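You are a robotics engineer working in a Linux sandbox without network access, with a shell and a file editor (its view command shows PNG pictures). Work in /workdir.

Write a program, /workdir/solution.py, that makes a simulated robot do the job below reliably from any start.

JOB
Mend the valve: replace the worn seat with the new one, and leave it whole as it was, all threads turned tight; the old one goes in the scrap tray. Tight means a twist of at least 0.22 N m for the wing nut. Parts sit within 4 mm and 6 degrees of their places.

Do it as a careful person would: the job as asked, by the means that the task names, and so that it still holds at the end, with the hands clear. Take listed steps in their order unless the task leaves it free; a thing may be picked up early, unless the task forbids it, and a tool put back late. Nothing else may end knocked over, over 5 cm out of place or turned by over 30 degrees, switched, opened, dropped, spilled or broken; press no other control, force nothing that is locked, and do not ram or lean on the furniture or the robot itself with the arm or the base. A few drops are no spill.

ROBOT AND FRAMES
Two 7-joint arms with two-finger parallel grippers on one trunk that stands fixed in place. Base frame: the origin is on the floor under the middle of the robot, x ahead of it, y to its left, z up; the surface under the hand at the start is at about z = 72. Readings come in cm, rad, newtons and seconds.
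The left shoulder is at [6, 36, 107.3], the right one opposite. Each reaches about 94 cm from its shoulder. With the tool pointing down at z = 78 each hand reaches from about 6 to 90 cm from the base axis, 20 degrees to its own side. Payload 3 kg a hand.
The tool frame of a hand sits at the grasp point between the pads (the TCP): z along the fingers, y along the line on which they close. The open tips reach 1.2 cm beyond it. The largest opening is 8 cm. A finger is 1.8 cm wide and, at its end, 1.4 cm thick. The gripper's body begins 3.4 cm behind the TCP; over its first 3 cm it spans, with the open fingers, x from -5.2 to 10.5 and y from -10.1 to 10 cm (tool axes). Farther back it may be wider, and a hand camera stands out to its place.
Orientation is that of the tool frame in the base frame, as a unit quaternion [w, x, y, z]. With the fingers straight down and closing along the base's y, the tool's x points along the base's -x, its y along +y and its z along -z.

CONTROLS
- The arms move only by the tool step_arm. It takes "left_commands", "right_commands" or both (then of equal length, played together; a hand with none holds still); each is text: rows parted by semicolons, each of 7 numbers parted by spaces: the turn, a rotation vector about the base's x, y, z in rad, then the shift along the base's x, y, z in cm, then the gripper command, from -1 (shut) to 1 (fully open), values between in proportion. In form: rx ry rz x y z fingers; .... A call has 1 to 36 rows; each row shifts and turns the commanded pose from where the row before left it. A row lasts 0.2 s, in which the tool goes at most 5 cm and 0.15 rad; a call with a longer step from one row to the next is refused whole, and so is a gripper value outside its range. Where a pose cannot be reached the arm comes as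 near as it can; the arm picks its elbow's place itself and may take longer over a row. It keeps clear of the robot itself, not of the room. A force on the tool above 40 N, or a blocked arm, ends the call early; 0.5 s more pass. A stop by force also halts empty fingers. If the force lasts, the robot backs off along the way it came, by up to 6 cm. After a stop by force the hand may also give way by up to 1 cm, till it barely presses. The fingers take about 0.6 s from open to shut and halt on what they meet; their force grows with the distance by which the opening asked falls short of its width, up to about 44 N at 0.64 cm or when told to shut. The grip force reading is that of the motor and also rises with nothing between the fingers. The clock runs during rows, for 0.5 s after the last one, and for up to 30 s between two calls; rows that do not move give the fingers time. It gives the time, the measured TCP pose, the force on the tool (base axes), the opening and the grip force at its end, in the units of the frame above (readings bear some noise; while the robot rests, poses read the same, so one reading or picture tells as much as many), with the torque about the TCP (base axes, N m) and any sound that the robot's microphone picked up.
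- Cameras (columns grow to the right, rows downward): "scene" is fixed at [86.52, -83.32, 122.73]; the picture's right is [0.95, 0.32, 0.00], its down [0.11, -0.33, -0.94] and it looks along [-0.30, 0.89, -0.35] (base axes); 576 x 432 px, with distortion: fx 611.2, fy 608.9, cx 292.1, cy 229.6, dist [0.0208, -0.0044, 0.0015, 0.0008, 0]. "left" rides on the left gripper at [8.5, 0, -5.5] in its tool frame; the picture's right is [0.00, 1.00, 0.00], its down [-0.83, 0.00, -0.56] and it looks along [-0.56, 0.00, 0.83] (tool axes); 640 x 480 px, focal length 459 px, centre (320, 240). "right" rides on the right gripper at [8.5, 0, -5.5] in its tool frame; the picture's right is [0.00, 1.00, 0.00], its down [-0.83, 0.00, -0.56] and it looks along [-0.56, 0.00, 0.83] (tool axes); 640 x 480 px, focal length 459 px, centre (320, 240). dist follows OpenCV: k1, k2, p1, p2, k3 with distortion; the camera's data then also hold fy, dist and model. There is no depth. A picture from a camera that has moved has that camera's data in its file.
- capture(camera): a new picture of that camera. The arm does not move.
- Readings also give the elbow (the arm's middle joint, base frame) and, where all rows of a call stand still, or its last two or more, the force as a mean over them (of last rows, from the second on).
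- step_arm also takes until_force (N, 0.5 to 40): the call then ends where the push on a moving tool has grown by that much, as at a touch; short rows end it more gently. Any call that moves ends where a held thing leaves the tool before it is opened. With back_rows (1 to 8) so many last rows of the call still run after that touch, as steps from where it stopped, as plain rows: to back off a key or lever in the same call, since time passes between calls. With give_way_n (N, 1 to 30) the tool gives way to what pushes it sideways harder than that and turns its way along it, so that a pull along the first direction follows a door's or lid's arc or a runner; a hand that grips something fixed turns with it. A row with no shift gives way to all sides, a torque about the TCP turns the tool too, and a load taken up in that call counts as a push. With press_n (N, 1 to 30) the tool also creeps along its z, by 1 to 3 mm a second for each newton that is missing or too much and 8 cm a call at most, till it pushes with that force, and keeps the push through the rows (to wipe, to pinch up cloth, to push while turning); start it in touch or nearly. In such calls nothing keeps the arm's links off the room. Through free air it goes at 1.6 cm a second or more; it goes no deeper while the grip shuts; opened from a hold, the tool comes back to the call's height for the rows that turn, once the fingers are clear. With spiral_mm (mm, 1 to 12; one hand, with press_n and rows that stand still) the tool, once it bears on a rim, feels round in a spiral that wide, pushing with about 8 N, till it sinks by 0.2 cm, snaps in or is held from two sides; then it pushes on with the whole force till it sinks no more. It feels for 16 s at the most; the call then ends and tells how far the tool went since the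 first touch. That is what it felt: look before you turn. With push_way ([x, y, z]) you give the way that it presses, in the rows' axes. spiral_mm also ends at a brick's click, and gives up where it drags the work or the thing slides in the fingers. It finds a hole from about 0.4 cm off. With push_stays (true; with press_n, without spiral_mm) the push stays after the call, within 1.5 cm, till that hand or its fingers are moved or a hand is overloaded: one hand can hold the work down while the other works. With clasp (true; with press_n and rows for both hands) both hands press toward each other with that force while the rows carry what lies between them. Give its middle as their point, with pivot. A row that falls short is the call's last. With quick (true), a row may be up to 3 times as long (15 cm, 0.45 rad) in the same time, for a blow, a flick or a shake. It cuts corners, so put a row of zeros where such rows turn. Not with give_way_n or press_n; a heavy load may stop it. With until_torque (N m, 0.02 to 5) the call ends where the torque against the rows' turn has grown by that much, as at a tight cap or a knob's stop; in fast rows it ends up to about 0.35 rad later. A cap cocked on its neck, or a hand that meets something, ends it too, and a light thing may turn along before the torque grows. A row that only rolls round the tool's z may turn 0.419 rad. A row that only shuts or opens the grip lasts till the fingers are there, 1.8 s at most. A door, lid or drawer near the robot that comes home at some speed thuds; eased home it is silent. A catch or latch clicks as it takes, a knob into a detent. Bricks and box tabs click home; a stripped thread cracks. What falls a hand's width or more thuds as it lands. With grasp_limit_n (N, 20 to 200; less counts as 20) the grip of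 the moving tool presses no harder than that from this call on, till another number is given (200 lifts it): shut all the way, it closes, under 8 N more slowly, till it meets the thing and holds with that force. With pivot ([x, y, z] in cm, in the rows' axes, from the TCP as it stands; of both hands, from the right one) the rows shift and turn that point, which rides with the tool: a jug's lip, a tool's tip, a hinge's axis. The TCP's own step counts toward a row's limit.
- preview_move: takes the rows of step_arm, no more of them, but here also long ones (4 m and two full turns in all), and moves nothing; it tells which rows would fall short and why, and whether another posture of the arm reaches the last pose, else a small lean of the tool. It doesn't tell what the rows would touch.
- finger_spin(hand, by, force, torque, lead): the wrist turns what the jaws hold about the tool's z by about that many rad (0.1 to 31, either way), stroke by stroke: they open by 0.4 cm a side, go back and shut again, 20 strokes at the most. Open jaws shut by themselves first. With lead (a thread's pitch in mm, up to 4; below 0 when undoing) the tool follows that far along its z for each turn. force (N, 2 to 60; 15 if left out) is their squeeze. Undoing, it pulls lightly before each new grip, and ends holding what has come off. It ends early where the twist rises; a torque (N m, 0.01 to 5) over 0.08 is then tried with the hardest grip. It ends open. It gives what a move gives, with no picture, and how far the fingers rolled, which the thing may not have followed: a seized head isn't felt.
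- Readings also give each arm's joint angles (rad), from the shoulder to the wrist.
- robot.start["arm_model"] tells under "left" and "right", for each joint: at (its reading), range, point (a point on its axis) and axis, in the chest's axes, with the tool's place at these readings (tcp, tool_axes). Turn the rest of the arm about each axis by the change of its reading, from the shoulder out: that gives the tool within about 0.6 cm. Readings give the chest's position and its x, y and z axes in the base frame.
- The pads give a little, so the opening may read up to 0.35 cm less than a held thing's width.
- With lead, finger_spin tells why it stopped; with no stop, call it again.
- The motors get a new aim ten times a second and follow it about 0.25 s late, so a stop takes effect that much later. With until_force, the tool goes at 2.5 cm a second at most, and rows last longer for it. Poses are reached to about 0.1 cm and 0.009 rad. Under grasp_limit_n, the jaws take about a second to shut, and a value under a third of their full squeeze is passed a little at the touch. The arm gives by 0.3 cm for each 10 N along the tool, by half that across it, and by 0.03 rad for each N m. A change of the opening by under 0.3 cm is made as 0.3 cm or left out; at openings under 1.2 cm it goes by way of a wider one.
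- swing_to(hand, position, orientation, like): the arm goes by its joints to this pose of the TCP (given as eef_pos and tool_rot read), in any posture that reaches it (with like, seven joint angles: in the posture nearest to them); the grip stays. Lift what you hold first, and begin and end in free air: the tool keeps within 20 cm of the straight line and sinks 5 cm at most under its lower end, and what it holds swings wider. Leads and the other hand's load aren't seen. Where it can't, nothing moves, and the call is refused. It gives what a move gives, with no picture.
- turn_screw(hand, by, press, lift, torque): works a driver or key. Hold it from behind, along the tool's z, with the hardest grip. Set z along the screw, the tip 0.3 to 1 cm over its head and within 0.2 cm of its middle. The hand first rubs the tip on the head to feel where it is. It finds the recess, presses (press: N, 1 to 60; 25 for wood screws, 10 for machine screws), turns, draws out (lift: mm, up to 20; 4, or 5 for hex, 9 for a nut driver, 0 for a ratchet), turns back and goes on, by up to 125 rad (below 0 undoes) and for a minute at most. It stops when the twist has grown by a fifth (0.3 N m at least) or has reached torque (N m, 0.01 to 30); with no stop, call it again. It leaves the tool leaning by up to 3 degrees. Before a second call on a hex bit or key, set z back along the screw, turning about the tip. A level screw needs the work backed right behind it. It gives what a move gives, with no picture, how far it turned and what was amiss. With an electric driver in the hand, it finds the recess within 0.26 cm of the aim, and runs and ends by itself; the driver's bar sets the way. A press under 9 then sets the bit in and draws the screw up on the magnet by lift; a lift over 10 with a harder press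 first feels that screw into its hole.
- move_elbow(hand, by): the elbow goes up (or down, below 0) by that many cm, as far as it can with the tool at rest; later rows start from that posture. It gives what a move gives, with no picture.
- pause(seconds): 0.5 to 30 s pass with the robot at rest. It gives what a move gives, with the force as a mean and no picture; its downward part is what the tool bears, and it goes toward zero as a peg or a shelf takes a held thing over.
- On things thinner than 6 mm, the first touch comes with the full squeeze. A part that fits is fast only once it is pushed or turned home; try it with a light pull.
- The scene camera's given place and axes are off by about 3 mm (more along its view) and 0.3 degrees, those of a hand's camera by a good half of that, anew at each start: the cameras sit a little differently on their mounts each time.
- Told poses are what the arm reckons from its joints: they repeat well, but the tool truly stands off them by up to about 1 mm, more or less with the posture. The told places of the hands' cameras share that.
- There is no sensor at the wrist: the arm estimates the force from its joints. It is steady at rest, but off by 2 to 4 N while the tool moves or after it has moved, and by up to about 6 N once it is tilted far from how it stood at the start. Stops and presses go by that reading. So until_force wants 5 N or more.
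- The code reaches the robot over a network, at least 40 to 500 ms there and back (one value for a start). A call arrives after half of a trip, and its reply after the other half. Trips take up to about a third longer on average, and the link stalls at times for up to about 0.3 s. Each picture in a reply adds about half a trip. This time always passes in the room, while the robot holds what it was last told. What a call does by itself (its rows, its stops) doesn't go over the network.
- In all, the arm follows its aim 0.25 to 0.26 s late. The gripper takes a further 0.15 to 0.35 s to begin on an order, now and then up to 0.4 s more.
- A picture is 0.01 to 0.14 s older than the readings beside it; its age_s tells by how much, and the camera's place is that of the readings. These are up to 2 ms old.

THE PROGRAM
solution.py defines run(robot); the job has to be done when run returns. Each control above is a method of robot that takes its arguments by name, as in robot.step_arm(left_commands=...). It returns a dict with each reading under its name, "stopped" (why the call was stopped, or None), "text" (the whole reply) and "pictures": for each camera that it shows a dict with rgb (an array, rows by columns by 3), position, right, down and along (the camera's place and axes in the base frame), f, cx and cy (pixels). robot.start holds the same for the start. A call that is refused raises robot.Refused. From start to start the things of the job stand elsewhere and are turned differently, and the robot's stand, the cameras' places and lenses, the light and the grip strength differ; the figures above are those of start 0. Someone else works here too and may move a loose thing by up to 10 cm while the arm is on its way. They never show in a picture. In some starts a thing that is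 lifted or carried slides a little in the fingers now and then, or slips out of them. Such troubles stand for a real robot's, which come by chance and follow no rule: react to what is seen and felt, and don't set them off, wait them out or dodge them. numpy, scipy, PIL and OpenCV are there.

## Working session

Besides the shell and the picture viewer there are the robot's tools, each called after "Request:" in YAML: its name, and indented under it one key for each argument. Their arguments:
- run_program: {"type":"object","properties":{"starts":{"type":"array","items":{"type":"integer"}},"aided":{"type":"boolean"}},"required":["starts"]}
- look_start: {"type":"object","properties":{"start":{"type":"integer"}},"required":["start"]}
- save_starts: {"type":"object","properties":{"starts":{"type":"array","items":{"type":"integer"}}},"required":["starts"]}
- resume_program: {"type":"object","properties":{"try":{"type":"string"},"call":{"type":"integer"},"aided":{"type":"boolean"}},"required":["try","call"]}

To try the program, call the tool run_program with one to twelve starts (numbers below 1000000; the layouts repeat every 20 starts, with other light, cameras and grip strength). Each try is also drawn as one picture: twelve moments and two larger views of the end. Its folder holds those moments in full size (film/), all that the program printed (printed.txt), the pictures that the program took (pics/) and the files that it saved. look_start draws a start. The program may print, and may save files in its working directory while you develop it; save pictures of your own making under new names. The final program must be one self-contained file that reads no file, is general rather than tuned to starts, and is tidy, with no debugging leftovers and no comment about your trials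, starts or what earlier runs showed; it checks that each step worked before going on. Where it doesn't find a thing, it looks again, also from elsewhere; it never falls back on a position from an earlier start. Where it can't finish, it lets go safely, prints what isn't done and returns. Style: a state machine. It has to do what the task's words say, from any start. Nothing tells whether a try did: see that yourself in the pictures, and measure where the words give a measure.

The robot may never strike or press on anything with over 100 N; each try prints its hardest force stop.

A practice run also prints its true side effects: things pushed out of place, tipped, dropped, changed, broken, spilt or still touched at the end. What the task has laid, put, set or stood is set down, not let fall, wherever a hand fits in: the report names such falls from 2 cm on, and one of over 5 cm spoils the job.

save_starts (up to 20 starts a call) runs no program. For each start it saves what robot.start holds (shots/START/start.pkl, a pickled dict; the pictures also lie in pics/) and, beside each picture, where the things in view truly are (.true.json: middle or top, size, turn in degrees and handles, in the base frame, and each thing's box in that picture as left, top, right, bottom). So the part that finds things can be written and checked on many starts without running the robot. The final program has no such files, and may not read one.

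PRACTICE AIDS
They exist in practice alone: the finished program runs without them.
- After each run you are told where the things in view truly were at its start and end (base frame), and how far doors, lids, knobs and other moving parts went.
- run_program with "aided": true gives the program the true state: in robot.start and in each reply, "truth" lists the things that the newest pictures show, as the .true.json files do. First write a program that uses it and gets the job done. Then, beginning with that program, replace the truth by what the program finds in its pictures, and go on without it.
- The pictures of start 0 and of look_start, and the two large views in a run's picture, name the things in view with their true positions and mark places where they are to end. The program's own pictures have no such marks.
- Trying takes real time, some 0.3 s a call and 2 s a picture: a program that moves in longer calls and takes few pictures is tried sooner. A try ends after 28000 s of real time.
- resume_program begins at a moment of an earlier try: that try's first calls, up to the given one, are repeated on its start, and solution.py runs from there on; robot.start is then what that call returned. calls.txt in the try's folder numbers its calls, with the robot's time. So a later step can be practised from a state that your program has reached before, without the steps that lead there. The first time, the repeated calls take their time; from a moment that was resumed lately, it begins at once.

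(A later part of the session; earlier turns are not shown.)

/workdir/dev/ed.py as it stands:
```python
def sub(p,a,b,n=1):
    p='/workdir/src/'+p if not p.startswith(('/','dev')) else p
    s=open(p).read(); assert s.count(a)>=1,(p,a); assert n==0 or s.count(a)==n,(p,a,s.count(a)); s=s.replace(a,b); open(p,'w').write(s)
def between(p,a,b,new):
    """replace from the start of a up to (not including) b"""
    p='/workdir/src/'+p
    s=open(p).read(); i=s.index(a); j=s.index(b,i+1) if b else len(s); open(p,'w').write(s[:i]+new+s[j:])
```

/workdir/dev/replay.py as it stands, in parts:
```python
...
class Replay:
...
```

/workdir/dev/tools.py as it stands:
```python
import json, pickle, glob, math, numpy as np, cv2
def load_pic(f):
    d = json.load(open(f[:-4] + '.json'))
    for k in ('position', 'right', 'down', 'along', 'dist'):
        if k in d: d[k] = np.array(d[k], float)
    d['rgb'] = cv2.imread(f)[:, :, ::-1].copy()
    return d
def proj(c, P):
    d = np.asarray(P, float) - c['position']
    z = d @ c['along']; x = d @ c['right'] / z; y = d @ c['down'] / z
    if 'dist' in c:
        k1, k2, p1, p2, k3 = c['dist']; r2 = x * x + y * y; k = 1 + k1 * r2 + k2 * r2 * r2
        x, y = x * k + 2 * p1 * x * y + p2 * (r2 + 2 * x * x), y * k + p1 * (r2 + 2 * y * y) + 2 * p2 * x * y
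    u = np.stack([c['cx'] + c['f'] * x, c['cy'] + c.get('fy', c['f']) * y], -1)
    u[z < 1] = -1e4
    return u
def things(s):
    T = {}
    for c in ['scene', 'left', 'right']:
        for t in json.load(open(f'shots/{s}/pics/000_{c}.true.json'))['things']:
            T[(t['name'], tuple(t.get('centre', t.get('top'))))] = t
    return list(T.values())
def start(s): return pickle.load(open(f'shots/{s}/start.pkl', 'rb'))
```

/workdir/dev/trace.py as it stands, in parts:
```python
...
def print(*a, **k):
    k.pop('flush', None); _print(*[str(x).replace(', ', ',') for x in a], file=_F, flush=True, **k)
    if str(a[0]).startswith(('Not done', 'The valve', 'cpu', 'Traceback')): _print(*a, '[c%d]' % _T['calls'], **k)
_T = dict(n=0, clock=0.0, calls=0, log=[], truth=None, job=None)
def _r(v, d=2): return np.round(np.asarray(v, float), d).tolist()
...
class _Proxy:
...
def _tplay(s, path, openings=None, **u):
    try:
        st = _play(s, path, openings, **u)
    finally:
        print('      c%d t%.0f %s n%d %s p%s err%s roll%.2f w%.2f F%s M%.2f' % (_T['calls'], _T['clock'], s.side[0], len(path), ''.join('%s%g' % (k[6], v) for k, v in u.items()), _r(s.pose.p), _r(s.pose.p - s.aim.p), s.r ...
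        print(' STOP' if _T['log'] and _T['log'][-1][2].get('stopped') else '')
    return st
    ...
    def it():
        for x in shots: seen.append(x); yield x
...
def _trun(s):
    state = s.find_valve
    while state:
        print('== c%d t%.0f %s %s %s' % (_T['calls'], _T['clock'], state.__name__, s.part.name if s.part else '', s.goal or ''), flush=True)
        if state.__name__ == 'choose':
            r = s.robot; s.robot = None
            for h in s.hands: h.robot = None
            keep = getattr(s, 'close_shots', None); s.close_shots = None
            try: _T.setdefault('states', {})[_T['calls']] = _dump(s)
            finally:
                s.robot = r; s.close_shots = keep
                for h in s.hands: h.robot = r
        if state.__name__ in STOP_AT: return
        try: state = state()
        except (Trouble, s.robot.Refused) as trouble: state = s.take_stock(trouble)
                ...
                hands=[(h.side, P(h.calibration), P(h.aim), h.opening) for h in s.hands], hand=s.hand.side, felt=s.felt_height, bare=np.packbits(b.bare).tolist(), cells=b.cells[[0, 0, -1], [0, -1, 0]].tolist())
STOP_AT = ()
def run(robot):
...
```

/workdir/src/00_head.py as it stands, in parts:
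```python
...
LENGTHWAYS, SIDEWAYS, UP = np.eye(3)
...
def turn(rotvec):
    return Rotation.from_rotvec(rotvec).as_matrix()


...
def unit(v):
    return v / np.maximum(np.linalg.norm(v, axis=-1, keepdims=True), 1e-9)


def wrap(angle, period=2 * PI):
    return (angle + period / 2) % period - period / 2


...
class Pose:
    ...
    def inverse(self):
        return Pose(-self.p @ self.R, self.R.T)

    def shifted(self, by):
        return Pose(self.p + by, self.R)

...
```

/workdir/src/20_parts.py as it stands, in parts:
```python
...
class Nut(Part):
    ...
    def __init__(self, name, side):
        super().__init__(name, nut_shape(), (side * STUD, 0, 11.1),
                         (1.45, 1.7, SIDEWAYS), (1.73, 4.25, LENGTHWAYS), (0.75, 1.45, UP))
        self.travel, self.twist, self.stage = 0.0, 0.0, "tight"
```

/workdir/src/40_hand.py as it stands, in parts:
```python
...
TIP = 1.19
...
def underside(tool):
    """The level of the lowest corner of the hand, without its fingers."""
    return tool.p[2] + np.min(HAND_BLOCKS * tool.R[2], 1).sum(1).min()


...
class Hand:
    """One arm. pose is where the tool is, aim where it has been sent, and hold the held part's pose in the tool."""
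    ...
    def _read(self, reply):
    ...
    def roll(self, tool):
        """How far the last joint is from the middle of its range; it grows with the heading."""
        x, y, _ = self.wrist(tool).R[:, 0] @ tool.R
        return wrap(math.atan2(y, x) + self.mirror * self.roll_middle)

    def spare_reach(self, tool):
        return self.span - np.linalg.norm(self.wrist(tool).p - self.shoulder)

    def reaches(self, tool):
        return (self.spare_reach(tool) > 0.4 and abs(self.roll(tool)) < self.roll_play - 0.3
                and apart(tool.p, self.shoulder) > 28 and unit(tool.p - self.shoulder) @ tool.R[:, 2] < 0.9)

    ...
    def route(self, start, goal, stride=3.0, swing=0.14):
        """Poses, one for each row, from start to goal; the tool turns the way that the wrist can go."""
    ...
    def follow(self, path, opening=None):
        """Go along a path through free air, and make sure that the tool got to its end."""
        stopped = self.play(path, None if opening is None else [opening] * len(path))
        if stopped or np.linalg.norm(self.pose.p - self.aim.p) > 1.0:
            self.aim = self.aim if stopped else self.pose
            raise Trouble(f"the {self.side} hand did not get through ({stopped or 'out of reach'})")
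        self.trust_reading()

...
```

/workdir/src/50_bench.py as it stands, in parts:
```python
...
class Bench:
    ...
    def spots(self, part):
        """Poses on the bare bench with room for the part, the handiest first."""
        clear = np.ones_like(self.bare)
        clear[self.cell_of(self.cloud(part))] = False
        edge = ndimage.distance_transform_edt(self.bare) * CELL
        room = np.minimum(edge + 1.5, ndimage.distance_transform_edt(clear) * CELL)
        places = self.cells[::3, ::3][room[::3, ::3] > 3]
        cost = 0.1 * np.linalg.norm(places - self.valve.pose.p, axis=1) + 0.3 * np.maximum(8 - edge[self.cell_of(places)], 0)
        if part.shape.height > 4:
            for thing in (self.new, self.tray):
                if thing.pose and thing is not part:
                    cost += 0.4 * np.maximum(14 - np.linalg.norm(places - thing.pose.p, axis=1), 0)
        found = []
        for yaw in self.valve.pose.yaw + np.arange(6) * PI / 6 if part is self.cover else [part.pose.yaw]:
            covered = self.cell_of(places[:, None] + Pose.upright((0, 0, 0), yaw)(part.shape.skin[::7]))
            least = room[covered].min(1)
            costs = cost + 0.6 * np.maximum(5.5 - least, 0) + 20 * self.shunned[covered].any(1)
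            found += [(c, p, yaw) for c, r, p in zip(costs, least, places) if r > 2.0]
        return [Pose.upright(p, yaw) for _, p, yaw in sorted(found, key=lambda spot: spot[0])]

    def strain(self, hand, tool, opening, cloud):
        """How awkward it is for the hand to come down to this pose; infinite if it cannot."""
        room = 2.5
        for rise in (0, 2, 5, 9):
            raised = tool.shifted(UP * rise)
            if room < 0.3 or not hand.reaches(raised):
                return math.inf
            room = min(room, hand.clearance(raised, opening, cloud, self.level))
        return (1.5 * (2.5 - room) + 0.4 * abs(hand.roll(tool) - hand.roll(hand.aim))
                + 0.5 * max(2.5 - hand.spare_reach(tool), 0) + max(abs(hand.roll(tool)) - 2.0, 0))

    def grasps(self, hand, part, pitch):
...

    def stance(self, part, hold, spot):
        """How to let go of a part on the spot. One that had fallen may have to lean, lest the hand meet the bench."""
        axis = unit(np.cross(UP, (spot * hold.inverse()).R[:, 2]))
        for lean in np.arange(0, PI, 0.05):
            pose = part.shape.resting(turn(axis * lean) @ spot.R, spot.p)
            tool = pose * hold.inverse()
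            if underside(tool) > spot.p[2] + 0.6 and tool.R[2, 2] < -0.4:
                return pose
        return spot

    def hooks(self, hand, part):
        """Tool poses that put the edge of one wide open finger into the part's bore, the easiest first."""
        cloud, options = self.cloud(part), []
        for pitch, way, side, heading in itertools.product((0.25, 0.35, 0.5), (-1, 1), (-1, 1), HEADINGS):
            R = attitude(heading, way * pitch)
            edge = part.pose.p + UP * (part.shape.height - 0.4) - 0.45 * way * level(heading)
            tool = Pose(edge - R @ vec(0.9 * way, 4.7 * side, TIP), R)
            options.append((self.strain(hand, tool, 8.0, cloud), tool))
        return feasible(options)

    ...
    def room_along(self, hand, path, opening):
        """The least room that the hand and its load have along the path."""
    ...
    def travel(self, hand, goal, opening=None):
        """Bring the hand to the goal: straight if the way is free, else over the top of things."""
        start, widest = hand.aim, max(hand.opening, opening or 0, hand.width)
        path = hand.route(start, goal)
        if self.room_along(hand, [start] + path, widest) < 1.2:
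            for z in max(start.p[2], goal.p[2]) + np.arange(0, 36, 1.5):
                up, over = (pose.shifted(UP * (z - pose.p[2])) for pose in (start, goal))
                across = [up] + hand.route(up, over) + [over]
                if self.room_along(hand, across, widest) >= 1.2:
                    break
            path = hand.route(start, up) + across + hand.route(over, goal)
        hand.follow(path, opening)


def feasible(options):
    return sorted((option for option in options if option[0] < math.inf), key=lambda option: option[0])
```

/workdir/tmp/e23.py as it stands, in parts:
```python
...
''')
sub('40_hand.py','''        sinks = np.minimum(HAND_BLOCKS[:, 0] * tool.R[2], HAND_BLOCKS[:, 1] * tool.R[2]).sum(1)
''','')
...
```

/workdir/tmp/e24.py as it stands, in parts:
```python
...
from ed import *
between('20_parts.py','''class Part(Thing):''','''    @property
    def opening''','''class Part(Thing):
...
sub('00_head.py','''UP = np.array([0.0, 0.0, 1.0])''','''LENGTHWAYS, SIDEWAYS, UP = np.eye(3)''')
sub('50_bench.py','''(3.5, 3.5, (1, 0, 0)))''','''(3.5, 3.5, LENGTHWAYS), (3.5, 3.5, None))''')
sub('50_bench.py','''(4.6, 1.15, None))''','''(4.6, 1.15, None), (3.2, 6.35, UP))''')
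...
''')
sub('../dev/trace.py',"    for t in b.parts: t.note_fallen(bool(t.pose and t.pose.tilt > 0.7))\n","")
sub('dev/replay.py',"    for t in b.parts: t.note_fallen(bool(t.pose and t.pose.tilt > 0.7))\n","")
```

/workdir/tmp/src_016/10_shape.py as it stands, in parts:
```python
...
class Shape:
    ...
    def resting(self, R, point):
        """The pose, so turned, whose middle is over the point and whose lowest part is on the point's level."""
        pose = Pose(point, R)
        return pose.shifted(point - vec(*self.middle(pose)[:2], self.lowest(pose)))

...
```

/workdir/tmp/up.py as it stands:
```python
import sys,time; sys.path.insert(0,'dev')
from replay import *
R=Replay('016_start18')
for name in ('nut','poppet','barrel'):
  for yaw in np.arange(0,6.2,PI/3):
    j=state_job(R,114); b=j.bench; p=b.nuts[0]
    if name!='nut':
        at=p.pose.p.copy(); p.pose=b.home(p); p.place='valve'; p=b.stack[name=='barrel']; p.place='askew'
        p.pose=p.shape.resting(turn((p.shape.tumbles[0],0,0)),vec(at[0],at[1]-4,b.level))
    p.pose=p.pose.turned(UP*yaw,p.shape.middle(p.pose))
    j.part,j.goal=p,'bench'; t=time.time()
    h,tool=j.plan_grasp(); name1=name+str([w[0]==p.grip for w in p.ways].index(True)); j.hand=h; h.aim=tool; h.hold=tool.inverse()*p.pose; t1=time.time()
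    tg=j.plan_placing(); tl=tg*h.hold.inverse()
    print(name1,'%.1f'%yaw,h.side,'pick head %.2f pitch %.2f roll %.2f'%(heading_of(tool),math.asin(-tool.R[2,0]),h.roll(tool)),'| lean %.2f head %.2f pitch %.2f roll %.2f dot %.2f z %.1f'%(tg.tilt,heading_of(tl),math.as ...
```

```bash
cd /workdir && python3 - <<'E'
import sys; sys.path.insert(0,'dev')
from ed import *
sub('50_bench.py','''                + 0.5 * max(2.5 - hand.spare_reach(tool), 0) + max(abs(hand.roll(tool)) - 2.0, 0))''','''                + 0.5 * max(2.5 - hand.spare_reach(tool), 0) + max(abs(hand.roll(tool)) - 2.0, 0)
                + 5 * max(abs(hand.straightness(tool) - 0.5) - 0.2, 0))''')
sub('40_hand.py','''    def reaches(self, tool):''','''    def straightness(self, tool):
        """1 if the fingers point straight away from the shoulder, -1 if at it."""
        return unit(tool.p - self.shoulder) @ tool.R[:, 2]

    def reaches(self, tool):''')
sub('40_hand.py','''unit(tool.p - self.shoulder) @ tool.R[:, 2] < 0.9)''','''self.straightness(tool) < 0.9)''')
sub('../dev/trace.py','''        print(' STOP' if''','''        ja = [l[2] for l in _T['log'] if s.side + '_joint angles' in l[2]][-1][s.side + '_joint angles']
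        if s.pose.R[2, 2] > -0.9: print(' pitch%.2f joints%s j7roll%.2f' % (math.asin(-s.pose.R[2, 0]), _r(ja, 1), ja[6] - s.roll_middle), end='')
        print(' STOP' if''')
sub('../dev/trace.py','''        if state.__name__ in STOP_AT: return''','''        if state.__name__ in STOP_AT or STOP_IF and STOP_IF(s, state): return''')
sub('../dev/trace.py','''STOP_AT = ()''','''STOP_AT, STOP_IF = (), None''')
E
python3 tmp/up.py | cut -c1-120; ./build.sh "$(python3 dev/res.py 016_start18 114)" "STOP_IF=lambda s,st: s.part is s.bench.cover"
```

```text
nut2 0.0 right pick head 0.15 pitch -0.00 roll -1.05 | lean 1.20 head -0.05 pitch -0.00 roll -1.09 dot 0.65 z 1.4 [54.9 
nut1 1.0 right pick head -0.37 pitch 0.35 roll -1.82 | lean 0.35 head -0.92 pitch -0.88 roll -1.89 dot 0.29 z 2.1 [51.6 
nut1 2.1 right pick head 0.68 pitch 0.35 roll -0.42 | lean 0.35 head 2.22 pitch -0.88 roll 0.38 dot 0.36 z 2.1 [51.4 -4.
nut1 3.1 right pick head -1.42 pitch -0.75 roll -2.09 | lean 0.30 head -0.40 pitch 0.53 roll -2.09 dot 0.70 z 2.1 [54.2 
nut1 4.2 right pick head 2.77 pitch 0.45 roll 1.70 | lean 0.30 head 2.75 pitch -0.83 roll 0.68 dot 0.69 z 2.1 [50.8 -5.2
nut1 5.2 left pick head -2.46 pitch 0.35 roll -1.01 | lean 0.35 head -2.84 pitch -0.88 roll -0.69 dot 0.63 z 2.1 [53.  -
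poppet0 0.0 right pick head 1.57 pitch 0.45 roll 0.83 | lean 0.20 head 2.27 pitch -1.15 roll 0.37 dot 0.32 z 4.7 [53.3 -
poppet0 1.0 right pick head 2.62 pitch 0.45 roll 1.67 | lean 0.20 head 2.27 pitch -1.15 roll 0.36 dot 0.32 z 4.7 [52.7 -
poppet0 2.1 right pick head -2.79 pitch 0.45 roll 2.38 | lean 0.20 head 1.93 pitch -1.12 roll 0.21 dot 0.38 z 4.7 [52.8 
poppet0 3.1 left pick head -1.57 pitch 0.45 roll -0.14 | lean 0.20 head -2.44 pitch -1.15 roll -0.40 dot 0.29 z 4.7 [51.
poppet0 4.2 right pick head -0.52 pitch 0.45 roll -2.01 | lean 0.20 head -1.22 pitch -1.15 roll -1.94 dot 0.37 z 4.7 [51
poppet0 5.2 right pick head 0.52 pitch 0.45 roll -0.44 | lean 0.20 head 2.27 pitch -1.15 roll 0.35 dot 0.31 z 4.7 [51.7 
barrel0 0.0 right pick head 1.57 pitch 0.45 roll 0.83 | lean 0.00 head 2.44 pitch -1.12 roll 0.41 dot 0.44 z 4.6 [52.2 -
barrel0 1.0 right pick head 2.62 pitch 0.45 roll 1.67 | lean 0.00 head 2.44 pitch -1.12 roll 0.41 dot 0.44 z 4.6 [52.2 -
barrel0 2.1 left pick head -2.62 pitch 0.45 roll -1.14 | lean 0.00 head -2.44 pitch -1.12 roll -0.40 dot 0.30 z 4.6 [50.
barrel0 3.1 left pick head -1.57 pitch 0.45 roll -0.14 | lean 0.00 head -2.44 pitch -1.12 roll -0.41 dot 0.30 z 4.6 [51.
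barrel0 4.2 right pick head -0.52 pitch 0.45 roll -2.00 | lean 0.00 head -1.22 pitch -1.12 roll -1.95 dot 0.38 z 4.6 [51
barrel0 5.2 right pick head 0.52 pitch 0.45 roll -0.44 | lean 0.00 head 2.27 pitch -1.12 roll 0.35 dot 0.32 z 4.6 [51.2 
2040 solution.pyresume at 114
```

Request:
resume_program:
  try: "016_start18"
  call: 114
  aided: true

```text
start 18: the program ran to its end; ended at 636 s after 147 calls; force stops 0; side effects: none; picture: runs/017_start18/film.png
truly, at the start (base frame, cm): new seat middle [79.0, -18.5, 72.8], turned -109.0 degrees; valve barrel middle [70.6, -4.2, 79.0], turned -45.0 degrees; stem guide middle [70.6, -4.2, 82.0], turned -45.0 degrees; outlet cover middle [70.6, -4.2, 84.9], turned -45.0 degrees; wing nut middle [66.0, 0.5, 84.3], turned -45.0 degrees; wing nut middle [75.3, -8.8, 84.3], turned -45.0 degrees; scrap top [57.3, 11.4, 72.4], turned -80.0 degrees; leaflet middle [84.7, 17.7, 85.3], turned -32.0 degrees; scrap tray middle [57.3, 11.4, 73.2], turned -80.0 degrees
truly, at the end (base frame, cm): new seat middle [79.0, -18.5, 72.8], turned -109.0 degrees; valve barrel middle [70.6, -4.2, 79.0], turned -45.0 degrees; stem guide middle [70.6, -4.2, 82.0], turned -45.0 degrees; outlet cover middle [70.6, -4.2, 84.9], turned -45.0 degrees; wing nut middle [67.2, -18.2, 72.9], turned -6.0 degrees; wing nut middle [59.7, -13.8, 73.2], turned -3.0 degrees; scrap top [57.3, 11.4, 72.4], turned -80.0 degrees
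Not done: again and again, the fingers did not get the first wing nut; the new seat is not in its place; the first wing nut is not in its place; the second wing nut is not in its place; the worn seat is not in the scrap tray. [c146]
cpu 144 s, clock 636, calls 147, troubles 11 [c147]
```

```bash
cd /workdir && grep -v "^    search" runs/017_start18/trace.txt | head -70 | cut -c1-230;  grep "Trouble\|Found" runs/017_start18/trace.txt | cut -c1-200; ls runs/017_start18 | head -30
```

```text
== c0 t0 choose  
== c0 t0 locate first wing nut bench
      c1 t280 r n3  p[52.35,-15.8,80.23] err[-0.08,-0.04,-0.03] roll-1.05 w2.91 F[-1,0,0] M0.14
    sight c2 first wing nut 0.64 [52.58,-16.5,72.93] yaw-170 tilt89.9 d[0.04,0.01,-0.0] [([52.4,-15.3,72.9],9.0,90),([59.7,-13.8,73.2],-3.0,0)]
      c3 t281 r n1  p[52.5,-15.75,80.27] err[0.04,0.0,0.01] roll-1.05 w2.91 F[-2,0,-1] M0.12
== c3 t281 grasp first wing nut bench
      c4 t285 r n15 f8 p[52.55,-15.77,73.23] err[0.09,-0.02,-0.03] roll-1.04 w2.91 F[-1,-1,4] M0.13
      c5 t291 r n2  p[52.54,-15.77,73.23] err[0.08,-0.02,-0.03] roll-1.04 w1.54 F[-1,0,2] M0.13
== c5 t291 lift first wing nut bench
      c6 t293 r n6 f30 p[52.52,-15.79,75.72] err[0.06,-0.04,-0.04] roll-1.04 w1.54 F[1,0,-2] M-0.06
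== c6 t293 carry first wing nut bench
      c7 t295 r n9  p[51.73,-5.68,80.41] err[0.02,-0.0,-0.02] roll-1.04 w1.54 F[2,-1,-1] M0.23
    hold c8 first wing nut 0.56 [-0.09,-0.71,0.4] d[-0.17,0.04,0.11] rot[-2.0,-5.2,-2.0] [([51.6,-5.1,80.2],1.0,69),([59.7,-13.8,73.2],-3.0,0)]
    clutter 0
      c9 t297 r n1  p[51.55,-5.72,80.51] err[-0.06,0.02,0.0] roll-1.08 w1.54 F[2,-1,0] M0.19
== c9 t297 set_down first wing nut bench
      c10 t301 r n28 f6 p[51.65,-5.7,73.98] err[0.05,0.04,0.0] roll-1.03 w1.54 F[1,0,1] M0.21 STOP
    hold c11 first wing nut 0.59 [-0.06,-0.75,0.38] d[0.03,-0.04,-0.02] rot[0.2,8.3,-0.7] [([51.5,-5.1,73.8],2.0,71),([59.7,-13.8,73.2],-3.0,0)]
Trouble: the first wing nut met something on its way down.
== c11 t301 back_off first wing nut bench
      c12 t304 r n7 f20 p[51.62,-5.72,76.91] err[0.02,0.02,-0.07] roll-1.05 w1.54 F[0,-1,0] M-0.02
== c12 t304 carry first wing nut bench
      c13 t306 r n8  p[67.49,-19.53,80.41] err[-0.04,0.02,-0.09] roll-1.08 w1.54 F[1,0,-2] M0.16
    hold c14 first wing nut 0.61 [-0.1,-0.76,0.29] d[-0.04,-0.01,-0.1] rot[-0.0,-1.8,-0.0] [([67.6,-19.0,80.3],-19.0,68),([59.7,-13.8,73.2],-3.0,0)]
    clutter 0
      c15 t308 r n1  p[67.56,-19.55,80.45] err[0.05,-0.04,0.03] roll-1.08 w1.54 F[0,0,-2] M0.12
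== c15 t308 set_down first wing nut bench
      c16 t312 r n28 f6 p[67.58,-19.51,74.01] err[0.06,-0.0,-0.0] roll-1.04 w1.54 F[-1,-1,0] M0.16 STOP
    hold c17 first wing nut 0.56 [-0.28,-0.74,0.53] d[-0.18,0.01,0.25] rot[-0.4,-1.4,-0.2] [([67.6,-18.9,73.8],-19.0,68),([59.7,-13.8,73.2],-3.0,0)]
== c17 t312 release first wing nut bench
      c18 t314 r n2  p[67.6,-19.26,74.19] err[0.08,0.25,0.18] roll-1.04 w2.75 F[-1,3,4] M0.09
      c19 t316 r n5 f15 p[67.53,-19.55,76.04] err[0.01,-0.04,0.03] roll-1.05 w2.82 F[2,0,0] M0.10
      c20 t317 r n2  p[67.56,-19.48,80.95] err[0.04,0.03,-0.06] roll-1.08 w2.82 F[1,1,-1] M0.16
    sight c21 first wing nut 0.32 [67.84,-18.56,72.05] yaw-151 tilt0.0 d[0.12,1.48,-0.0] [([67.6,-18.2,72.9],-8.0,90),([59.7,-13.8,73.2],-3.0,0)]
Trouble: the first wing nut does not show where it was put.
== c21 t317 back_off first wing nut bench
      c22 t318 r n2  p[67.56,-19.48,80.93] err[0.02,0.01,-0.05] roll-1.08 w2.82 F[1,1,-1] M0.15
      c23 t320 r n5 f15 p[67.52,-19.51,83.03] err[-0.02,-0.02,0.05] roll-1.09 w2.82 F[0,1,0] M0.01
      c24 t321 r n2  p[67.51,-19.54,87.97] err[-0.03,-0.05,-0.01] roll-1.12 w2.82 F[0,-2,-1] M0.11
== c24 t321 choose first wing nut bench
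== c24 t321 seek first wing nut bench
      c25 t323 r n3  p[65.28,-18.05,87.91] err[0.04,-0.04,0.0] roll-1.29 w8.00 F[2,-1,1] M0.08
      c27 t326 r n12  p[67.32,-21.12,87.89] err[0.04,0.04,-0.02] roll0.34 w8.00 F[1,-1,-1] M0.09
Found: first wing nut askew [67.34,-19.42,72.9] yaw171 tilt90.6 uvz[8.5,-13.1,0.9] cpu7 [67.5,-18.2,72.9] [([67.6,-18.2,72.9],-8.0,90),([59.7,-13.8,73.2],-3.0,0)]
    seek score 0.63
== c28 t326 choose first wing nut bench
== c28 t326 locate first wing nut bench
      c29 t334 r n3  p[67.63,-17.75,80.28] err[0.02,-0.04,0.05] roll0.35 w5.60 F[-1,1,0] M0.01
    sight c30 first wing nut 0.63 [67.37,-19.39,72.9] yaw172 tilt90.4 d[0.02,0.03,-0.0] [([67.6,-18.2,72.9],-8.0,90),([59.7,-13.8,73.2],-3.0,0)]
      c31 t335 r n1  p[67.6,-17.73,80.25] err[-0.03,-0.05,0.02] roll0.35 w5.60 F[-1,1,0] M0.02
== c31 t335 grasp first wing nut bench
      c32 t339 r n15 f8 p[67.68,-17.67,73.24] err[0.05,0.01,0.01] roll0.34 w5.60 F[0,-1,3] M0.04
      c33 t341 r n2  p[67.64,-17.68,73.25] err[0.01,-0.0,0.02] roll0.34 w3.90 F[1,-1,3] M0.10
Trouble: the fingers did not get the first wing nut.
== c33 t341 back_off first wing nut bench
      c34 t342 r n2  p[67.58,-17.65,73.22] err[-0.05,0.03,-0.01] roll0.34 w5.60 F[-2,-1,4] M0.09
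      c35 t344 r n5 f15 p[67.62,-17.7,75.19] err[-0.01,-0.02,-0.04] roll0.34 w5.63 F[0,1,-3] M0.06
      c36 t345 r n2  p[67.61,-17.72,80.18] err[-0.02,-0.04,-0.05] roll0.34 w5.63 F[0,-1,-1] M-0.01
== c36 t345 choose first wing nut bench
== c36 t345 seek first wing nut bench
      c37 t346 r n3  p[66.93,-22.0,87.85] err[-0.03,0.02,-0.06] roll0.41 w8.00 F[1,-1,-2] M0.03
      c39 t349 r n12  p[64.76,-19.0,87.87] err[0.02,-0.01,-0.04] roll-1.22 w8.00 F[1,-1,-1] M0.12
      c41 t361 r n2  p[66.36,-19.26,90.96] err[0.04,-0.03,-0.01] roll-1.20 w8.00 F[-1,0,-1] M0.05
      c43 t372 r n26  p[68.48,-19.01,90.97] err[0.09,0.1,0.0] roll2.36 w8.00 F[0,0,0] M0.17
      ! 45 ['right hand out of reach,approached as far as the arm can: row 28 (row 28: the arm is stretched; short by 0.6 cm and 0.14 rad)']
      c45 t384 r n32  p[79.29,-19.56,92.01] err[-2.4,0.29,-0.27] roll-1.27 w8.00 F[1,1,0] M0.02
Trouble: the right hand did not get through (out of reach).
== c45 t384 back_off first wing nut bench
      c46 t385 r n2  p[79.29,-19.55,92.01] err[0.0,0.01,0.0] roll-1.27 w8.00 F[1,1,0] M0.02
== c46 t385 choose first wing nut bench
Trouble: the first wing nut met something on its way down.
Trouble: the first wing nut does not show where it was put.
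Found: first wing nut askew [67.34,-19.42,72.9] yaw171 tilt90.6 uvz[8.5,-13.1,0.9] cpu7 [67.5,-18.2,72.9] [([67.6,-18.2,72.9],-8.0,90),([59.7,-13.8,73.2],-3.0,0)]
Trouble: the fingers did not get the first wing nut.
Trouble: the right hand did not get through (out of reach).
Found: first wing nut askew [67.3,-19.43,72.87] yaw172 tilt90.6 uvz[8.5,-13.1,0.8] cpu7 [67.5,-18.2,72.9] [([67.5,-18.2,72.9],-8.0,90),([59.7,-13.8,73.2],-3.0,0)]
Trouble: the fingers did not get the first wing nut.
Found: first wing nut askew [67.25,-19.44,72.85] yaw172 tilt90.0 uvz[8.4,-13.2,0.8] cpu16 [67.4,-18.2,72.9] [([67.5,-18.2,72.9],-8.0,90),([59.7,-13.8,73.2],-3.0,0)]
Trouble: the fingers did not get the first wing nut.
Found: first wing nut askew [67.22,-19.46,72.88] yaw172 tilt90.4 uvz[8.4,-13.2,0.8] cpu18 [67.4,-18.2,72.9] [([67.4,-18.2,72.9],-7.0,90),([59.7,-13.8,73.2],-3.0,0)]
Trouble: the fingers did not get the first wing nut.
Found: first wing nut askew [67.12,-19.46,72.88] yaw173 tilt90.4 uvz[8.4,-13.3,0.8] cpu10 [67.3,-18.2,72.9] [([67.3,-18.2,72.9],-7.0,90),([59.7,-13.8,73.2],-3.0,0)]
Trouble: the fingers did not get the first wing nut.
Trouble: the right hand did not get through (out of reach).
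Found: first wing nut askew [67.06,-19.46,72.9] yaw173 tilt90.4 uvz[8.3,-13.3,0.9] cpu10 [67.2,-18.2,72.9] [([67.3,-18.2,72.9],-7.0,90),([59.7,-13.8,73.2],-3.0,0)]
Trouble: the fingers did not get the first wing nut.
Found: first wing nut askew [67.05,-19.43,72.9] yaw173 tilt90.6 uvz[8.3,-13.3,0.9] cpu18 [67.2,-18.2,72.9] [([67.2,-18.2,72.9],-7.0,90),([59.7,-13.8,73.2],-3.0,0)]
Trouble: the fingers did not get the first wing nut.
calls.txt
film
film.png
log.pkl
ov001_c2.jpg
ov002_c8.jpg
ov003_c11.jpg
ov004_c14.jpg
ov005_c17.jpg
ov006_c21.jpg
ov007_c28.jpg
ov008_c28.jpg
ov009_c28.jpg
ov010_c30.jpg
ov011_c40.jpg
ov012_c42.jpg
ov013_c42.jpg
ov014_c44.jpg
ov015_c44.jpg
ov016_c50.jpg
ov017_c50.jpg
ov018_c50.jpg
ov019_c52.jpg
ov020_c62.jpg
ov021_c64.jpg
ov022_c64.jpg
ov023_c68.jpg
ov024_c68.jpg
ov025_c70.jpg
ov026_c80.jpg
```

```bash
cd /workdir && cat > tmp/e25.py <<'E'
import sys; sys.path.insert(0,'dev')
from ed import *
sub('20_parts.py','(1.73, 4.25, LENGTHWAYS), (0.75, 1.45, UP)','(1.73, 4.05, LENGTHWAYS), (0.75, 1.5, UP)')
between('50_bench.py','''    def stance(''','''    def hooks''','''    def stance(self, part, hold, spot):
        """How to let go of a part on the spot: upright, or leaning as little as keeps the hand off the bench."""
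        axis = unit(np.cross(UP, (spot * hold.inverse()).R[:, 2]))
        tips = [(x, y * (part.opening / 2 + 1.4), TIP) for x in (-0.9, 0.9) for y in (-1, 1)]
        options = []
        for lean in np.arange(0, 2.2, 0.05):
            pose = part.shape.resting(turn(axis * lean) @ spot.R, spot.p)
            tool = pose * hold.inverse()
            lack = spot.p[2] - min(underside(tool) - 0.6, tool(tips)[:, 2].min() + 0.3)
            options.append((max(lack, 0) + max(tool.R[2, 2] + 0.4, 0), pose))
            if not options[-1][0]:
                break
        return feasible(options)[0][1]

''')
sub('50_bench.py','''0.6 * np.maximum(5.5 - least, 0)''','''0.6 * np.maximum((10 if part.fallen else 5.5) - least, 0)''')
sub('40_hand.py','''    def straightness(''','''    def within_reach(self, path):
        """The path, drawn toward the shoulder wherever the arm is too short for it."""
        return [tool.shifted(unit((self.shoulder - tool.p) * (1, 1, 0)) * 1.1 * max(0.3 - self.spare_reach(tool), 0))
                for tool in path]

    def straightness(''')
between('50_bench.py','''        path = hand.route(start, goal)
        if self.room_along''','''        hand.follow(path, opening)''','''        path = hand.within_reach(hand.route(start, goal))
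        if self.room_along(hand, [start] + path, widest) < 1.2:
            for z in max(start.p[2], goal.p[2]) + np.arange(0, 36, 1.5):
                up, over = (pose.shifted(UP * (z - pose.p[2])) for pose in (start, goal))
                across = [up] + hand.route(up, over) + [over]
                if self.room_along(hand, hand.within_reach(across), widest) >= 1.2:
                    break
            path = hand.within_reach(hand.route(start, up) + across + hand.route(over, goal))
''')
E
python3 tmp/e25.py; python3 tmp/up.py | cut -c1-140 | head -7; ./build.sh "$(python3 dev/res.py 016_start18 114)" "STOP_IF=lambda s,st: s.part is s.bench.cover"
```

```text
nut2 0.0 right pick head 0.15 pitch 0.20 roll -1.09 | lean 1.35 head 0.10 pitch -0.00 roll -1.12 dot 0.61 z 1.5 [50.4 -7.5 72.9] 0.2 0.1 s
nut1 1.0 right pick head -0.37 pitch 0.35 roll -1.82 | lean 0.35 head -0.92 pitch -0.88 roll -1.86 dot 0.30 z 2.1 [49.5 -7.4 72.4] 0.2 0.5 s
nut1 2.1 right pick head 0.68 pitch 0.35 roll -0.42 | lean 0.35 head 2.22 pitch -0.88 roll 0.33 dot 0.34 z 2.1 [47.1 -4.9 72.4] 0.4 0.5 s
nut1 3.1 right pick head -1.42 pitch -0.75 roll -2.09 | lean 0.30 head -0.75 pitch 0.53 roll -1.93 dot 0.68 z 2.1 [ 74.3 -30.3  72.3] 0.2 0.
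nut1 4.2 right pick head 2.77 pitch 0.45 roll 1.70 | lean 0.30 head 2.75 pitch -0.83 roll 0.67 dot 0.70 z 2.1 [49.7 -6.3 72.3] 0.2 0.4 s
nut1 5.2 left pick head -2.46 pitch 0.35 roll -1.01 | lean 0.35 head -2.84 pitch -0.88 roll -0.65 dot 0.63 z 2.1 [48.8 -5.6 72.4] 0.2 0.4 s
poppet0 0.0 right pick head 1.57 pitch 0.45 roll 0.83 | lean 0.20 head 2.44 pitch -1.15 roll 0.36 dot 0.35 z 4.7 [46.9 -2.5 72.2] 0.6 0.4 s
2049 solution.pyresume at 114
```

Request:
resume_program:
  try: "016_start18"
  call: 114
  aided: true

```text
start 18: the program ran to its end; ended at 462 s after 77 calls; force stops 0; side effects: none; picture: runs/018_start18/film.png
truly, at the start (base frame, cm): new seat middle [79.0, -18.5, 72.8], turned -109.0 degrees; valve barrel middle [70.6, -4.2, 79.0], turned -45.0 degrees; stem guide middle [70.6, -4.2, 82.0], turned -45.0 degrees; outlet cover middle [70.6, -4.2, 84.9], turned -45.0 degrees; wing nut middle [66.0, 0.5, 84.3], turned -45.0 degrees; wing nut middle [75.3, -8.8, 84.3], turned -45.0 degrees; scrap top [57.3, 11.4, 72.4], turned -80.0 degrees; leaflet middle [84.7, 17.7, 85.3], turned -32.0 degrees; scrap tray middle [57.3, 11.4, 73.2], turned -80.0 degrees
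truly, at the end (base frame, cm): new seat middle [79.0, -18.5, 72.8], turned -109.0 degrees; valve barrel middle [70.6, -4.2, 79.0], turned -45.0 degrees; stem guide middle [70.6, -4.2, 82.0], turned -45.0 degrees; outlet cover middle [70.6, -4.2, 84.9], turned -45.0 degrees; wing nut middle [46.9, -3.4, 73.2], turned 115.0 degrees; wing nut middle [59.7, -13.8, 73.2], turned -3.0 degrees; scrap top [57.3, 11.4, 72.4], turned -80.0 degrees; scrap tray middle [57.3, 11.4, 73.2], turned -80.0 degrees; leaflet middle [84.7, 17.7, 85.3], turned -32.0 degrees
cpu 63 s, clock 462, calls 77, troubles 3 [c77]
```

```bash
cd /workdir && grep -v "^    search" runs/018_start18/trace.txt | head -60 | cut -c1-200
```

```text
== c0 t0 choose  
== c0 t0 locate first wing nut bench
      c1 t280 r n3  p[52.46,-15.77,80.4] err[0.03,-0.01,-0.04] roll-1.08 w2.91 F[-1,-1,0] M0.22
    sight c2 first wing nut 0.60 [52.53,-16.52,72.93] yaw-171 tilt90.5 d[-0.01,-0.01,-0.0] [([52.4,-15.3,72.9],9.0,90),([59.7,-13.8,73.2],-3.0,0)]
      c3 t282 r n1  p[52.46,-15.78,80.41] err[0.04,-0.01,-0.03] roll-1.08 w2.91 F[-1,-1,0] M0.23
== c3 t282 grasp first wing nut bench
      c4 t285 r n15 f8 p[52.36,-15.78,73.38] err[-0.06,-0.01,-0.06] roll-1.09 w2.91 F[-1,0,1] M0.20
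      c5 t291 r n2  p[52.36,-15.78,73.39] err[-0.06,-0.01,-0.05] roll-1.09 w1.41 F[-1,0,1] M0.20
== c5 t291 lift first wing nut bench
      c6 t293 r n6 f30 p[52.41,-15.83,75.88] err[-0.01,-0.06,-0.06] roll-1.09 w1.41 F[0,0,-2] M0.06
== c6 t293 carry first wing nut bench
      c7 t295 r n9  p[50.4,-6.85,80.52] err[-0.0,-0.02,0.02] roll-1.18 w1.41 F[2,-1,-1] M0.20
    hold c8 first wing nut 0.60 [-0.16,-0.7,0.61] d[-0.2,0.05,0.14] rot[-1.2,-1.9,-3.0] [([50.3,-6.2,80.1],6.0,80),([59.7,-13.8,73.2],-3.0,0)]
    clutter 0
      c9 t297 r n1  p[50.31,-6.95,80.57] err[0.04,-0.05,-0.06] roll-1.24 w1.41 F[2,0,-1] M0.13
== c9 t297 set_down first wing nut bench
      c10 t303 r n29 f6 p[50.25,-6.89,73.56] err[-0.02,0.01,0.0] roll-1.22 w1.41 F[0,0,0] M0.20 STOP
== c10 t303 release first wing nut bench
      c11 t304 r n2  p[50.23,-6.79,73.65] err[-0.04,0.11,0.09] roll-1.23 w2.88 F[0,3,2] M0.17
      c12 t306 r n5 f15 p[50.2,-6.88,75.56] err[-0.07,0.02,0.0] roll-1.23 w2.91 F[2,-1,-1] M0.04
      c13 t306 r n2  p[50.26,-6.88,80.5] err[-0.01,0.02,-0.06] roll-1.24 w2.91 F[2,-1,-2] M0.09
    sight c14 first wing nut 0.28 [50.35,-6.47,72.05] yaw-144 tilt0.0 d[-0.07,1.02,-0.0] [([50.0,-6.1,72.9],2.0,90),([59.7,-13.8,73.2],-3.0,0)]
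Trouble: the first wing nut does not show where it was put.
== c14 t306 back_off first wing nut bench
      c15 t308 r n2  p[50.27,-6.88,80.5] err[0.01,0.01,-0.03] roll-1.24 w2.91 F[2,-1,-2] M0.09
      c16 t310 r n5 f15 p[50.28,-6.92,82.57] err[0.02,-0.03,0.04] roll-1.25 w2.91 F[1,0,-1] M0.05
      c17 t311 r n2  p[50.26,-6.95,87.5] err[-0.0,-0.06,-0.03] roll-1.26 w2.91 F[0,-1,-2] M-0.04
== c17 t311 choose first wing nut bench
== c17 t311 seek first wing nut bench
      c18 t312 r n2  p[47.69,-6.6,88.02] err[-0.0,-0.01,0.11] roll-1.35 w8.00 F[0,0,0] M0.01
      c20 t315 r n12  p[50.44,-9.08,87.95] err[-0.03,0.04,0.04] roll0.29 w8.00 F[2,0,1] M0.17
Found: first wing nut askew [50.01,-7.33,72.86] yaw-178 tilt89.0 uvz[-12.3,-16.8,0.8] cpu10 [50.0,-6.1,72.9] [([50.0,-6.1,72.9],2.0,90),([59.7,-13.8,73.2],-3.0,0)]
    seek score 0.63
== c21 t315 choose first wing nut bench
== c21 t315 locate first wing nut bench
      c22 t329 r n13  p[39.99,-35.96,110.05] err[-0.01,0.03,0.0] roll-0.79 w8.00 F[0,-1,1] M0.06
      c23 t334 l n18  p[49.95,-5.53,80.48] err[0.01,0.08,-0.03] roll-0.22 w5.41 F[0,-2,-1] M0.11 pitch0.45 joints[0.4,0.6,0.4,2.1,0.7,0.2,-1.5] j7roll-0.76
    sight c24 first wing nut 0.57 [50.18,-7.38,72.85] yaw-179 tilt89.1 d[0.17,-0.05,-0.01] [([50.0,-6.1,72.9],2.0,90),([59.7,-13.8,73.2],-3.0,0)]
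      c25 t335 l n1  p[50.01,-5.67,80.49] err[-0.09,-0.02,-0.01] roll-0.22 w5.41 F[0,-1,1] M0.13 pitch0.45 joints[0.4,0.6,0.4,2.1,0.7,0.2,-1.5] j7roll-0.76
== c25 t335 grasp first wing nut bench
      c26 t339 l n15 f8 p[50.02,-5.63,73.54] err[-0.08,0.02,0.04] roll-0.25 w5.38 F[-1,-1,2] M0.15
      c27 t341 l n2  p[50.04,-5.62,73.54] err[-0.06,0.03,0.04] roll-0.26 w0.00 F[0,0,4] M0.08
Trouble: the fingers did not get the first wing nut.
== c27 t341 back_off first wing nut bench
      c28 t342 l n2  p[50.12,-5.58,73.55] err[0.02,0.07,0.05] roll-0.25 w5.44 F[-1,-1,5] M0.08
      c29 t344 l n5 f15 p[50.03,-5.67,75.47] err[-0.07,-0.02,-0.03] roll-0.24 w5.44 F[0,-1,0] M0.00
      c30 t345 l n2  p[50.1,-5.67,80.42] err[-0.0,-0.02,-0.08] roll-0.20 w5.44 F[0,-1,-3] M-0.07
== c30 t345 choose first wing nut bench
== c30 t345 seek first wing nut bench
      c31 t346 l n4  p[50.04,-4.71,87.9] err[-0.03,0.02,-0.01] roll0.00 w8.00 F[0,0,1] M-0.29
      c33 t350 l n12  p[52.83,-7.25,87.85] err[-0.0,0.02,-0.06] roll-1.57 w8.00 F[0,-1,2] M-0.06
      c35 t366 l n2  p[51.19,-7.3,90.95] err[-0.05,0.04,-0.02] roll-1.50 w8.00 F[2,-1,0] M-0.18
      c37 t374 l n6  p[50.85,-8.09,90.99] err[-0.08,0.03,0.02] roll-2.36 w8.00 F[0,0,2] M-0.08
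      c39 t378 l n2  p[50.78,-10.56,87.48] err[0.0,-0.02,0.05] roll-2.33 w8.00 F[0,0,-1] M-0.06
      c41 t382 l n12  p[50.79,-6.83,87.44] err[0.04,-0.05,0.01] roll-0.80 w8.00 F[1,-1,1] M-0.11
Found: first wing nut askew [49.54,-9.8,72.84] yaw-158 tilt87.7 uvz[-10.9,-18.9,0.8] cpu24 [49.0,-8.6,72.9] [([49.0,-8.6,72.9],-159.0,90),([59.7,-13.8,73.2],-3.0,0)]
    seek score 0.51
== c42 t382 choose first wing nut bench
== c42 t382 locate first wing nut bench
      c43 t385 l n11  p[48.89,-8.18,80.38] err[0.03,0.03,-0.07] roll0.31 w5.41 F[1,0,1] M0.00
```

```bash
cd /workdir && grep -v "^    search" runs/018_start18/trace.txt | sed -n '61,140p' | grep -v "^== .* choose" | cut -c1-200; ls runs/018_start18 | tr '\n' ' '
```

```text
    sight c44 first wing nut 0.54 [49.54,-9.77,72.84] yaw-158 tilt88.0 d[-0.0,0.03,-0.0] [([49.0,-8.6,72.9],-159.0,90),([59.7,-13.8,73.2],-3.0,0)]
      c45 t386 l n1  p[48.89,-8.23,80.41] err[0.03,-0.05,-0.04] roll0.31 w5.41 F[0,-1,1] M-0.04
== c45 t386 grasp first wing nut bench
      c46 t390 l n15 f8 p[48.89,-8.26,73.51] err[0.03,-0.08,0.06] roll0.29 w5.38 F[1,0,3] M-0.07
      c47 t392 l n2  p[48.89,-8.23,73.52] err[0.03,-0.05,0.07] roll0.29 w3.90 F[2,0,3] M-0.08
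== c47 t392 lift first wing nut bench
      ! 48 ['stopped in row 3 (left hand): the held thing left the tool; the commanded pose is now the measured one']
      c49 t394 l n6 f30 p[48.88,-8.28,74.5] err[0.02,-0.1,-0.01] roll0.29 w0.00 F[1,-1,-1] M-0.12
Trouble: the first wing nut slipped out of the fingers.
== c49 t394 draw_back first wing nut bench
      c50 t397 l n9 f15 p[48.87,-8.29,78.44] err[0.01,-0.11,-0.07] roll0.30 w0.00 F[1,-1,0] M-0.13
      c51 t398 l n2  p[48.87,-8.29,78.44] err[0.01,-0.11,-0.07] roll0.30 w8.00 F[1,-1,0] M-0.13
== c51 t398 seek first wing nut bench
      c52 t400 l n4  p[48.49,-7.45,87.85] err[-0.01,-0.08,-0.06] roll0.40 w8.00 F[2,1,1] M-0.17
      c54 t403 l n12  p[51.99,-8.89,87.88] err[0.02,-0.07,-0.03] roll-1.20 w8.00 F[0,0,2] M-0.28
      c56 t419 l n2  p[50.58,-9.53,90.91] err[0.09,-0.1,-0.06] roll-1.11 w8.00 F[2,-1,0] M-0.15
      c58 t428 l n9  p[50.21,-10.63,90.96] err[-0.03,-0.03,-0.01] roll-2.36 w8.00 F[1,0,1] M-0.05
      c60 t431 l n2  p[52.22,-11.64,87.39] err[-0.01,-0.03,-0.05] roll-2.37 w8.00 F[0,0,1] M-0.13
      c62 t435 l n12  p[52.35,-7.84,87.44] err[0.01,0.01,-0.0] roll-0.84 w8.00 F[0,0,1] M-0.17
Found: first wing nut askew [50.8,-10.92,72.9] yaw-166 tilt91.3 uvz[-9.2,-18.8,0.9] cpu24 [50.5,-9.7,72.9] [([50.5,-9.6,72.9],-166.0,90),([59.7,-13.8,73.2],-3.0,0)]
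    seek score 0.55
== c63 t435 locate first wing nut bench
      c64 t438 l n11  p[50.36,-9.25,80.48] err[-0.03,-0.01,0.01] roll0.08 w5.41 F[-1,0,0] M0.06 pitch0.45 joints[0.7,0.6,0.1,2.0,1.0,0.2,-1.4] j7roll-0.66
    sight c65 first wing nut 0.58 [50.95,-10.86,72.89] yaw-165 tilt91.6 d[0.16,0.06,-0.01] [([50.5,-9.6,72.9],-166.0,90),([59.7,-13.8,73.2],-3.0,0)]
      c66 t439 l n1  p[50.57,-9.19,80.51] err[0.02,-0.01,0.05] roll0.08 w5.41 F[1,-2,0] M0.03
== c66 t439 grasp first wing nut bench
      c67 t443 l n15 f8 p[50.61,-9.26,73.55] err[0.06,-0.08,0.09] roll0.04 w5.41 F[-1,-1,2] M0.05
      c68 t445 l n2  p[50.63,-9.26,73.55] err[0.08,-0.08,0.09] roll0.04 w3.94 F[0,-2,3] M0.04
== c68 t445 lift first wing nut bench
      c69 t446 l n6 f30 p[50.46,-9.22,75.97] err[-0.09,-0.04,0.01] roll0.06 w3.94 F[1,0,0] M-0.05
== c69 t446 carry first wing nut bench
      c70 t452 l n22  p[46.97,-3.65,81.1] err[-0.03,-0.11,0.04] roll-0.46 w3.94 F[3,-2,1] M-0.20 pitch-0.85 joints[1.6,0.8,-0.7,2.0,-0.5,0.8,-0.9] j7roll-0.13
    hold c71 first wing nut 0.71 [-1.4,0.1,1.52] d[-0.22,0.1,0.23] rot[0.4,-0.8,-2.1] [([47.4,-3.2,80.5],117.0,16),([59.7,-13.8,73.2],-3.0,0)]
    clutter 0
      c72 t453 l n1  p[46.94,-3.6,81.38] err[0.02,-0.06,0.01] roll-0.49 w3.94 F[5,-1,-1] M-0.26 pitch-0.86 joints[1.6,0.8,-0.7,2.0,-0.5,0.8,-0.9] j7roll-0.15
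== c72 t453 set_down first wing nut bench
      c73 t458 l n28 f6 p[46.96,-3.52,74.05] err[0.04,0.02,0.0] roll-0.40 w3.94 F[4,-1,1] M-0.23 pitch-0.87 joints[1.6,0.9,-0.6,1.9,-0.5,0.7,-0.9] j7roll-0.09 STOP
== c73 t458 release first wing nut bench
      c74 t460 l n2  p[46.96,-3.52,74.05] err[0.04,0.02,0.0] roll-0.40 w5.44 F[4,-1,1] M-0.23 pitch-0.87 joints[1.6,0.9,-0.6,1.9,-0.5,0.7,-0.9] j7roll-0.09
      c75 t461 l n5 f15 p[46.93,-3.54,76.05] err[0.01,0.0,0.0] roll-0.42 w5.44 F[3,-2,-1] M-0.16 pitch-0.87 joints[1.6,0.9,-0.6,2.0,-0.5,0.8,-0.9] j7roll-0.11
      c76 t462 l n2  p[46.95,-3.59,81.06] err[0.03,-0.05,0.01] roll-0.49 w5.44 F[4,-2,-2] M-0.21 pitch-0.87 joints[1.6,0.8,-0.7,2.0,-0.5,0.8,-0.9] j7roll-0.14
    sight c77 first wing nut 0.69 [47.03,-3.47,72.04] yaw115 tilt0.0 d[-0.15,-0.09,-0.01] [([46.9,-3.4,73.2],115.0,0),([59.7,-13.8,73.2],-3.0,0)]
== c77 t462 locate cover bench
cpu 63 s,clock 462,calls 77,troubles 3
calls.txt film film.png log.pkl ov001_c2.jpg ov002_c8.jpg ov003_c14.jpg ov004_c21.jpg ov005_c21.jpg ov006_c21.jpg ov007_c24.jpg ov008_c34.jpg ov009_c36.jpg ov010_c36.jpg ov011_c38.jpg ov012_c38.jpg ov013_c42.jpg ov014_c42.jpg ov015_c44.jpg ov016_c55.jpg ov017_c57.jpg ov018_c57.jpg ov019_c59.jpg ov020_c59.jpg ov021_c63.jpg ov022_c63.jpg ov023_c65.jpg ov024_c71.jpg ov025_c77.jpg pics printed.txt solution.py trace.txt 
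```

```bash
cd /workdir && cat > tmp/elb.py <<'E'
import sys,time; sys.path.insert(0,'dev')
from replay import *
rows=[]
for d in sorted(glob.glob('runs/01[5678]_*')):
    if not os.path.exists(d+'/log.pkl'): continue
    R=Replay(d[5:]) if os.path.exists(d+'/pics/000_scene.png') and os.path.exists(d+'/pics/000_left.png') else None
    L=pickle.load(open(d+'/log.pkl','rb'))
    class Rb: start=dict(L['start'])
    if 'arm_model' not in Rb.start: continue
    hs={s:Hand(Rb,s) for s in ('left','right')}
    for n,k,r in L['log']:
        if n!='step_arm': continue
        s='left' if 'left_commands' in k else 'right'; h=hs[s]; h._read(r); t=h.pose
        true=r[s+'_joint angles'][6]-h.roll_middle
        top=t.p-h.length*t.R[:,2]; v=top-h.shoulder; D=np.linalg.norm(v)
        up=unit(UP-v*v[2]/D**2)
        out=[]
        for share in (0.5,1.0):
            e=h.shoulder+v*0.45+up*share*math.sqrt(max((h.span/2)**2-(D/2)**2,0))
            x,y,_=unit(np.cross(np.cross(t.R[:,2],e-top),t.R[:,2]))@t.R
            out.append(wrap(math.atan2(y,x)+h.mirror*h.roll_middle))
        rows.append((math.acos(min(-t.R[2,2],1)),true,h.roll(t),*out,s=='left',h.roll_middle))
r=np.array(rows); print(len(r), np.unique(r[:,5:],axis=0))
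for lo,hi in ((0,.1),(.1,.3),(.3,.5),(.5,2)):
  for left in (0,1):
    m=(r[:,0]>=lo)&(r[:,0]<hi)&(r[:,5]==left)
    if m.sum(): print(lo,hi,left,m.sum(),[(round(np.mean(wrap(r[m,k]-r[m,1])),2),round(np.abs(wrap(r[m,k]-r[m,1])).max(),2)) for k in (2,3,4)])
E
python3 tmp/elb.py
```

```text
5826 [[ 0.     -0.7854]
 [ 1.     -0.7854]]
0 0.1 0 5262 [(np.float64(-0.27), np.float64(3.14)), (np.float64(-0.27), np.float64(3.14)), (np.float64(-0.27), np.float64(3.14))]
0 0.1 1 356 [(np.float64(-0.27), np.float64(1.05)), (np.float64(-0.27), np.float64(1.05)), (np.float64(-0.27), np.float64(1.05))]
0.1 0.3 0 140 [(np.float64(-1.03), np.float64(3.07)), (np.float64(-1.04), np.float64(3.07)), (np.float64(-1.04), np.float64(3.12))]
0.1 0.3 1 10 [(np.float64(-0.07), np.float64(0.5)), (np.float64(-0.09), np.float64(0.5)), (np.float64(-0.1), np.float64(0.5))]
0.3 0.5 0 28 [(np.float64(-1.11), np.float64(2.3)), (np.float64(-1.09), np.float64(2.18)), (np.float64(-1.06), np.float64(2.08))]
0.3 0.5 1 20 [(np.float64(0.57), np.float64(0.84)), (np.float64(0.43), np.float64(0.68)), (np.float64(0.23), np.float64(0.41))]
0.5 2 1 10 [(np.float64(-0.34), np.float64(0.47)), (np.float64(-0.21), np.float64(0.44)), (np.float64(-0.09), np.float64(0.41))]
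```

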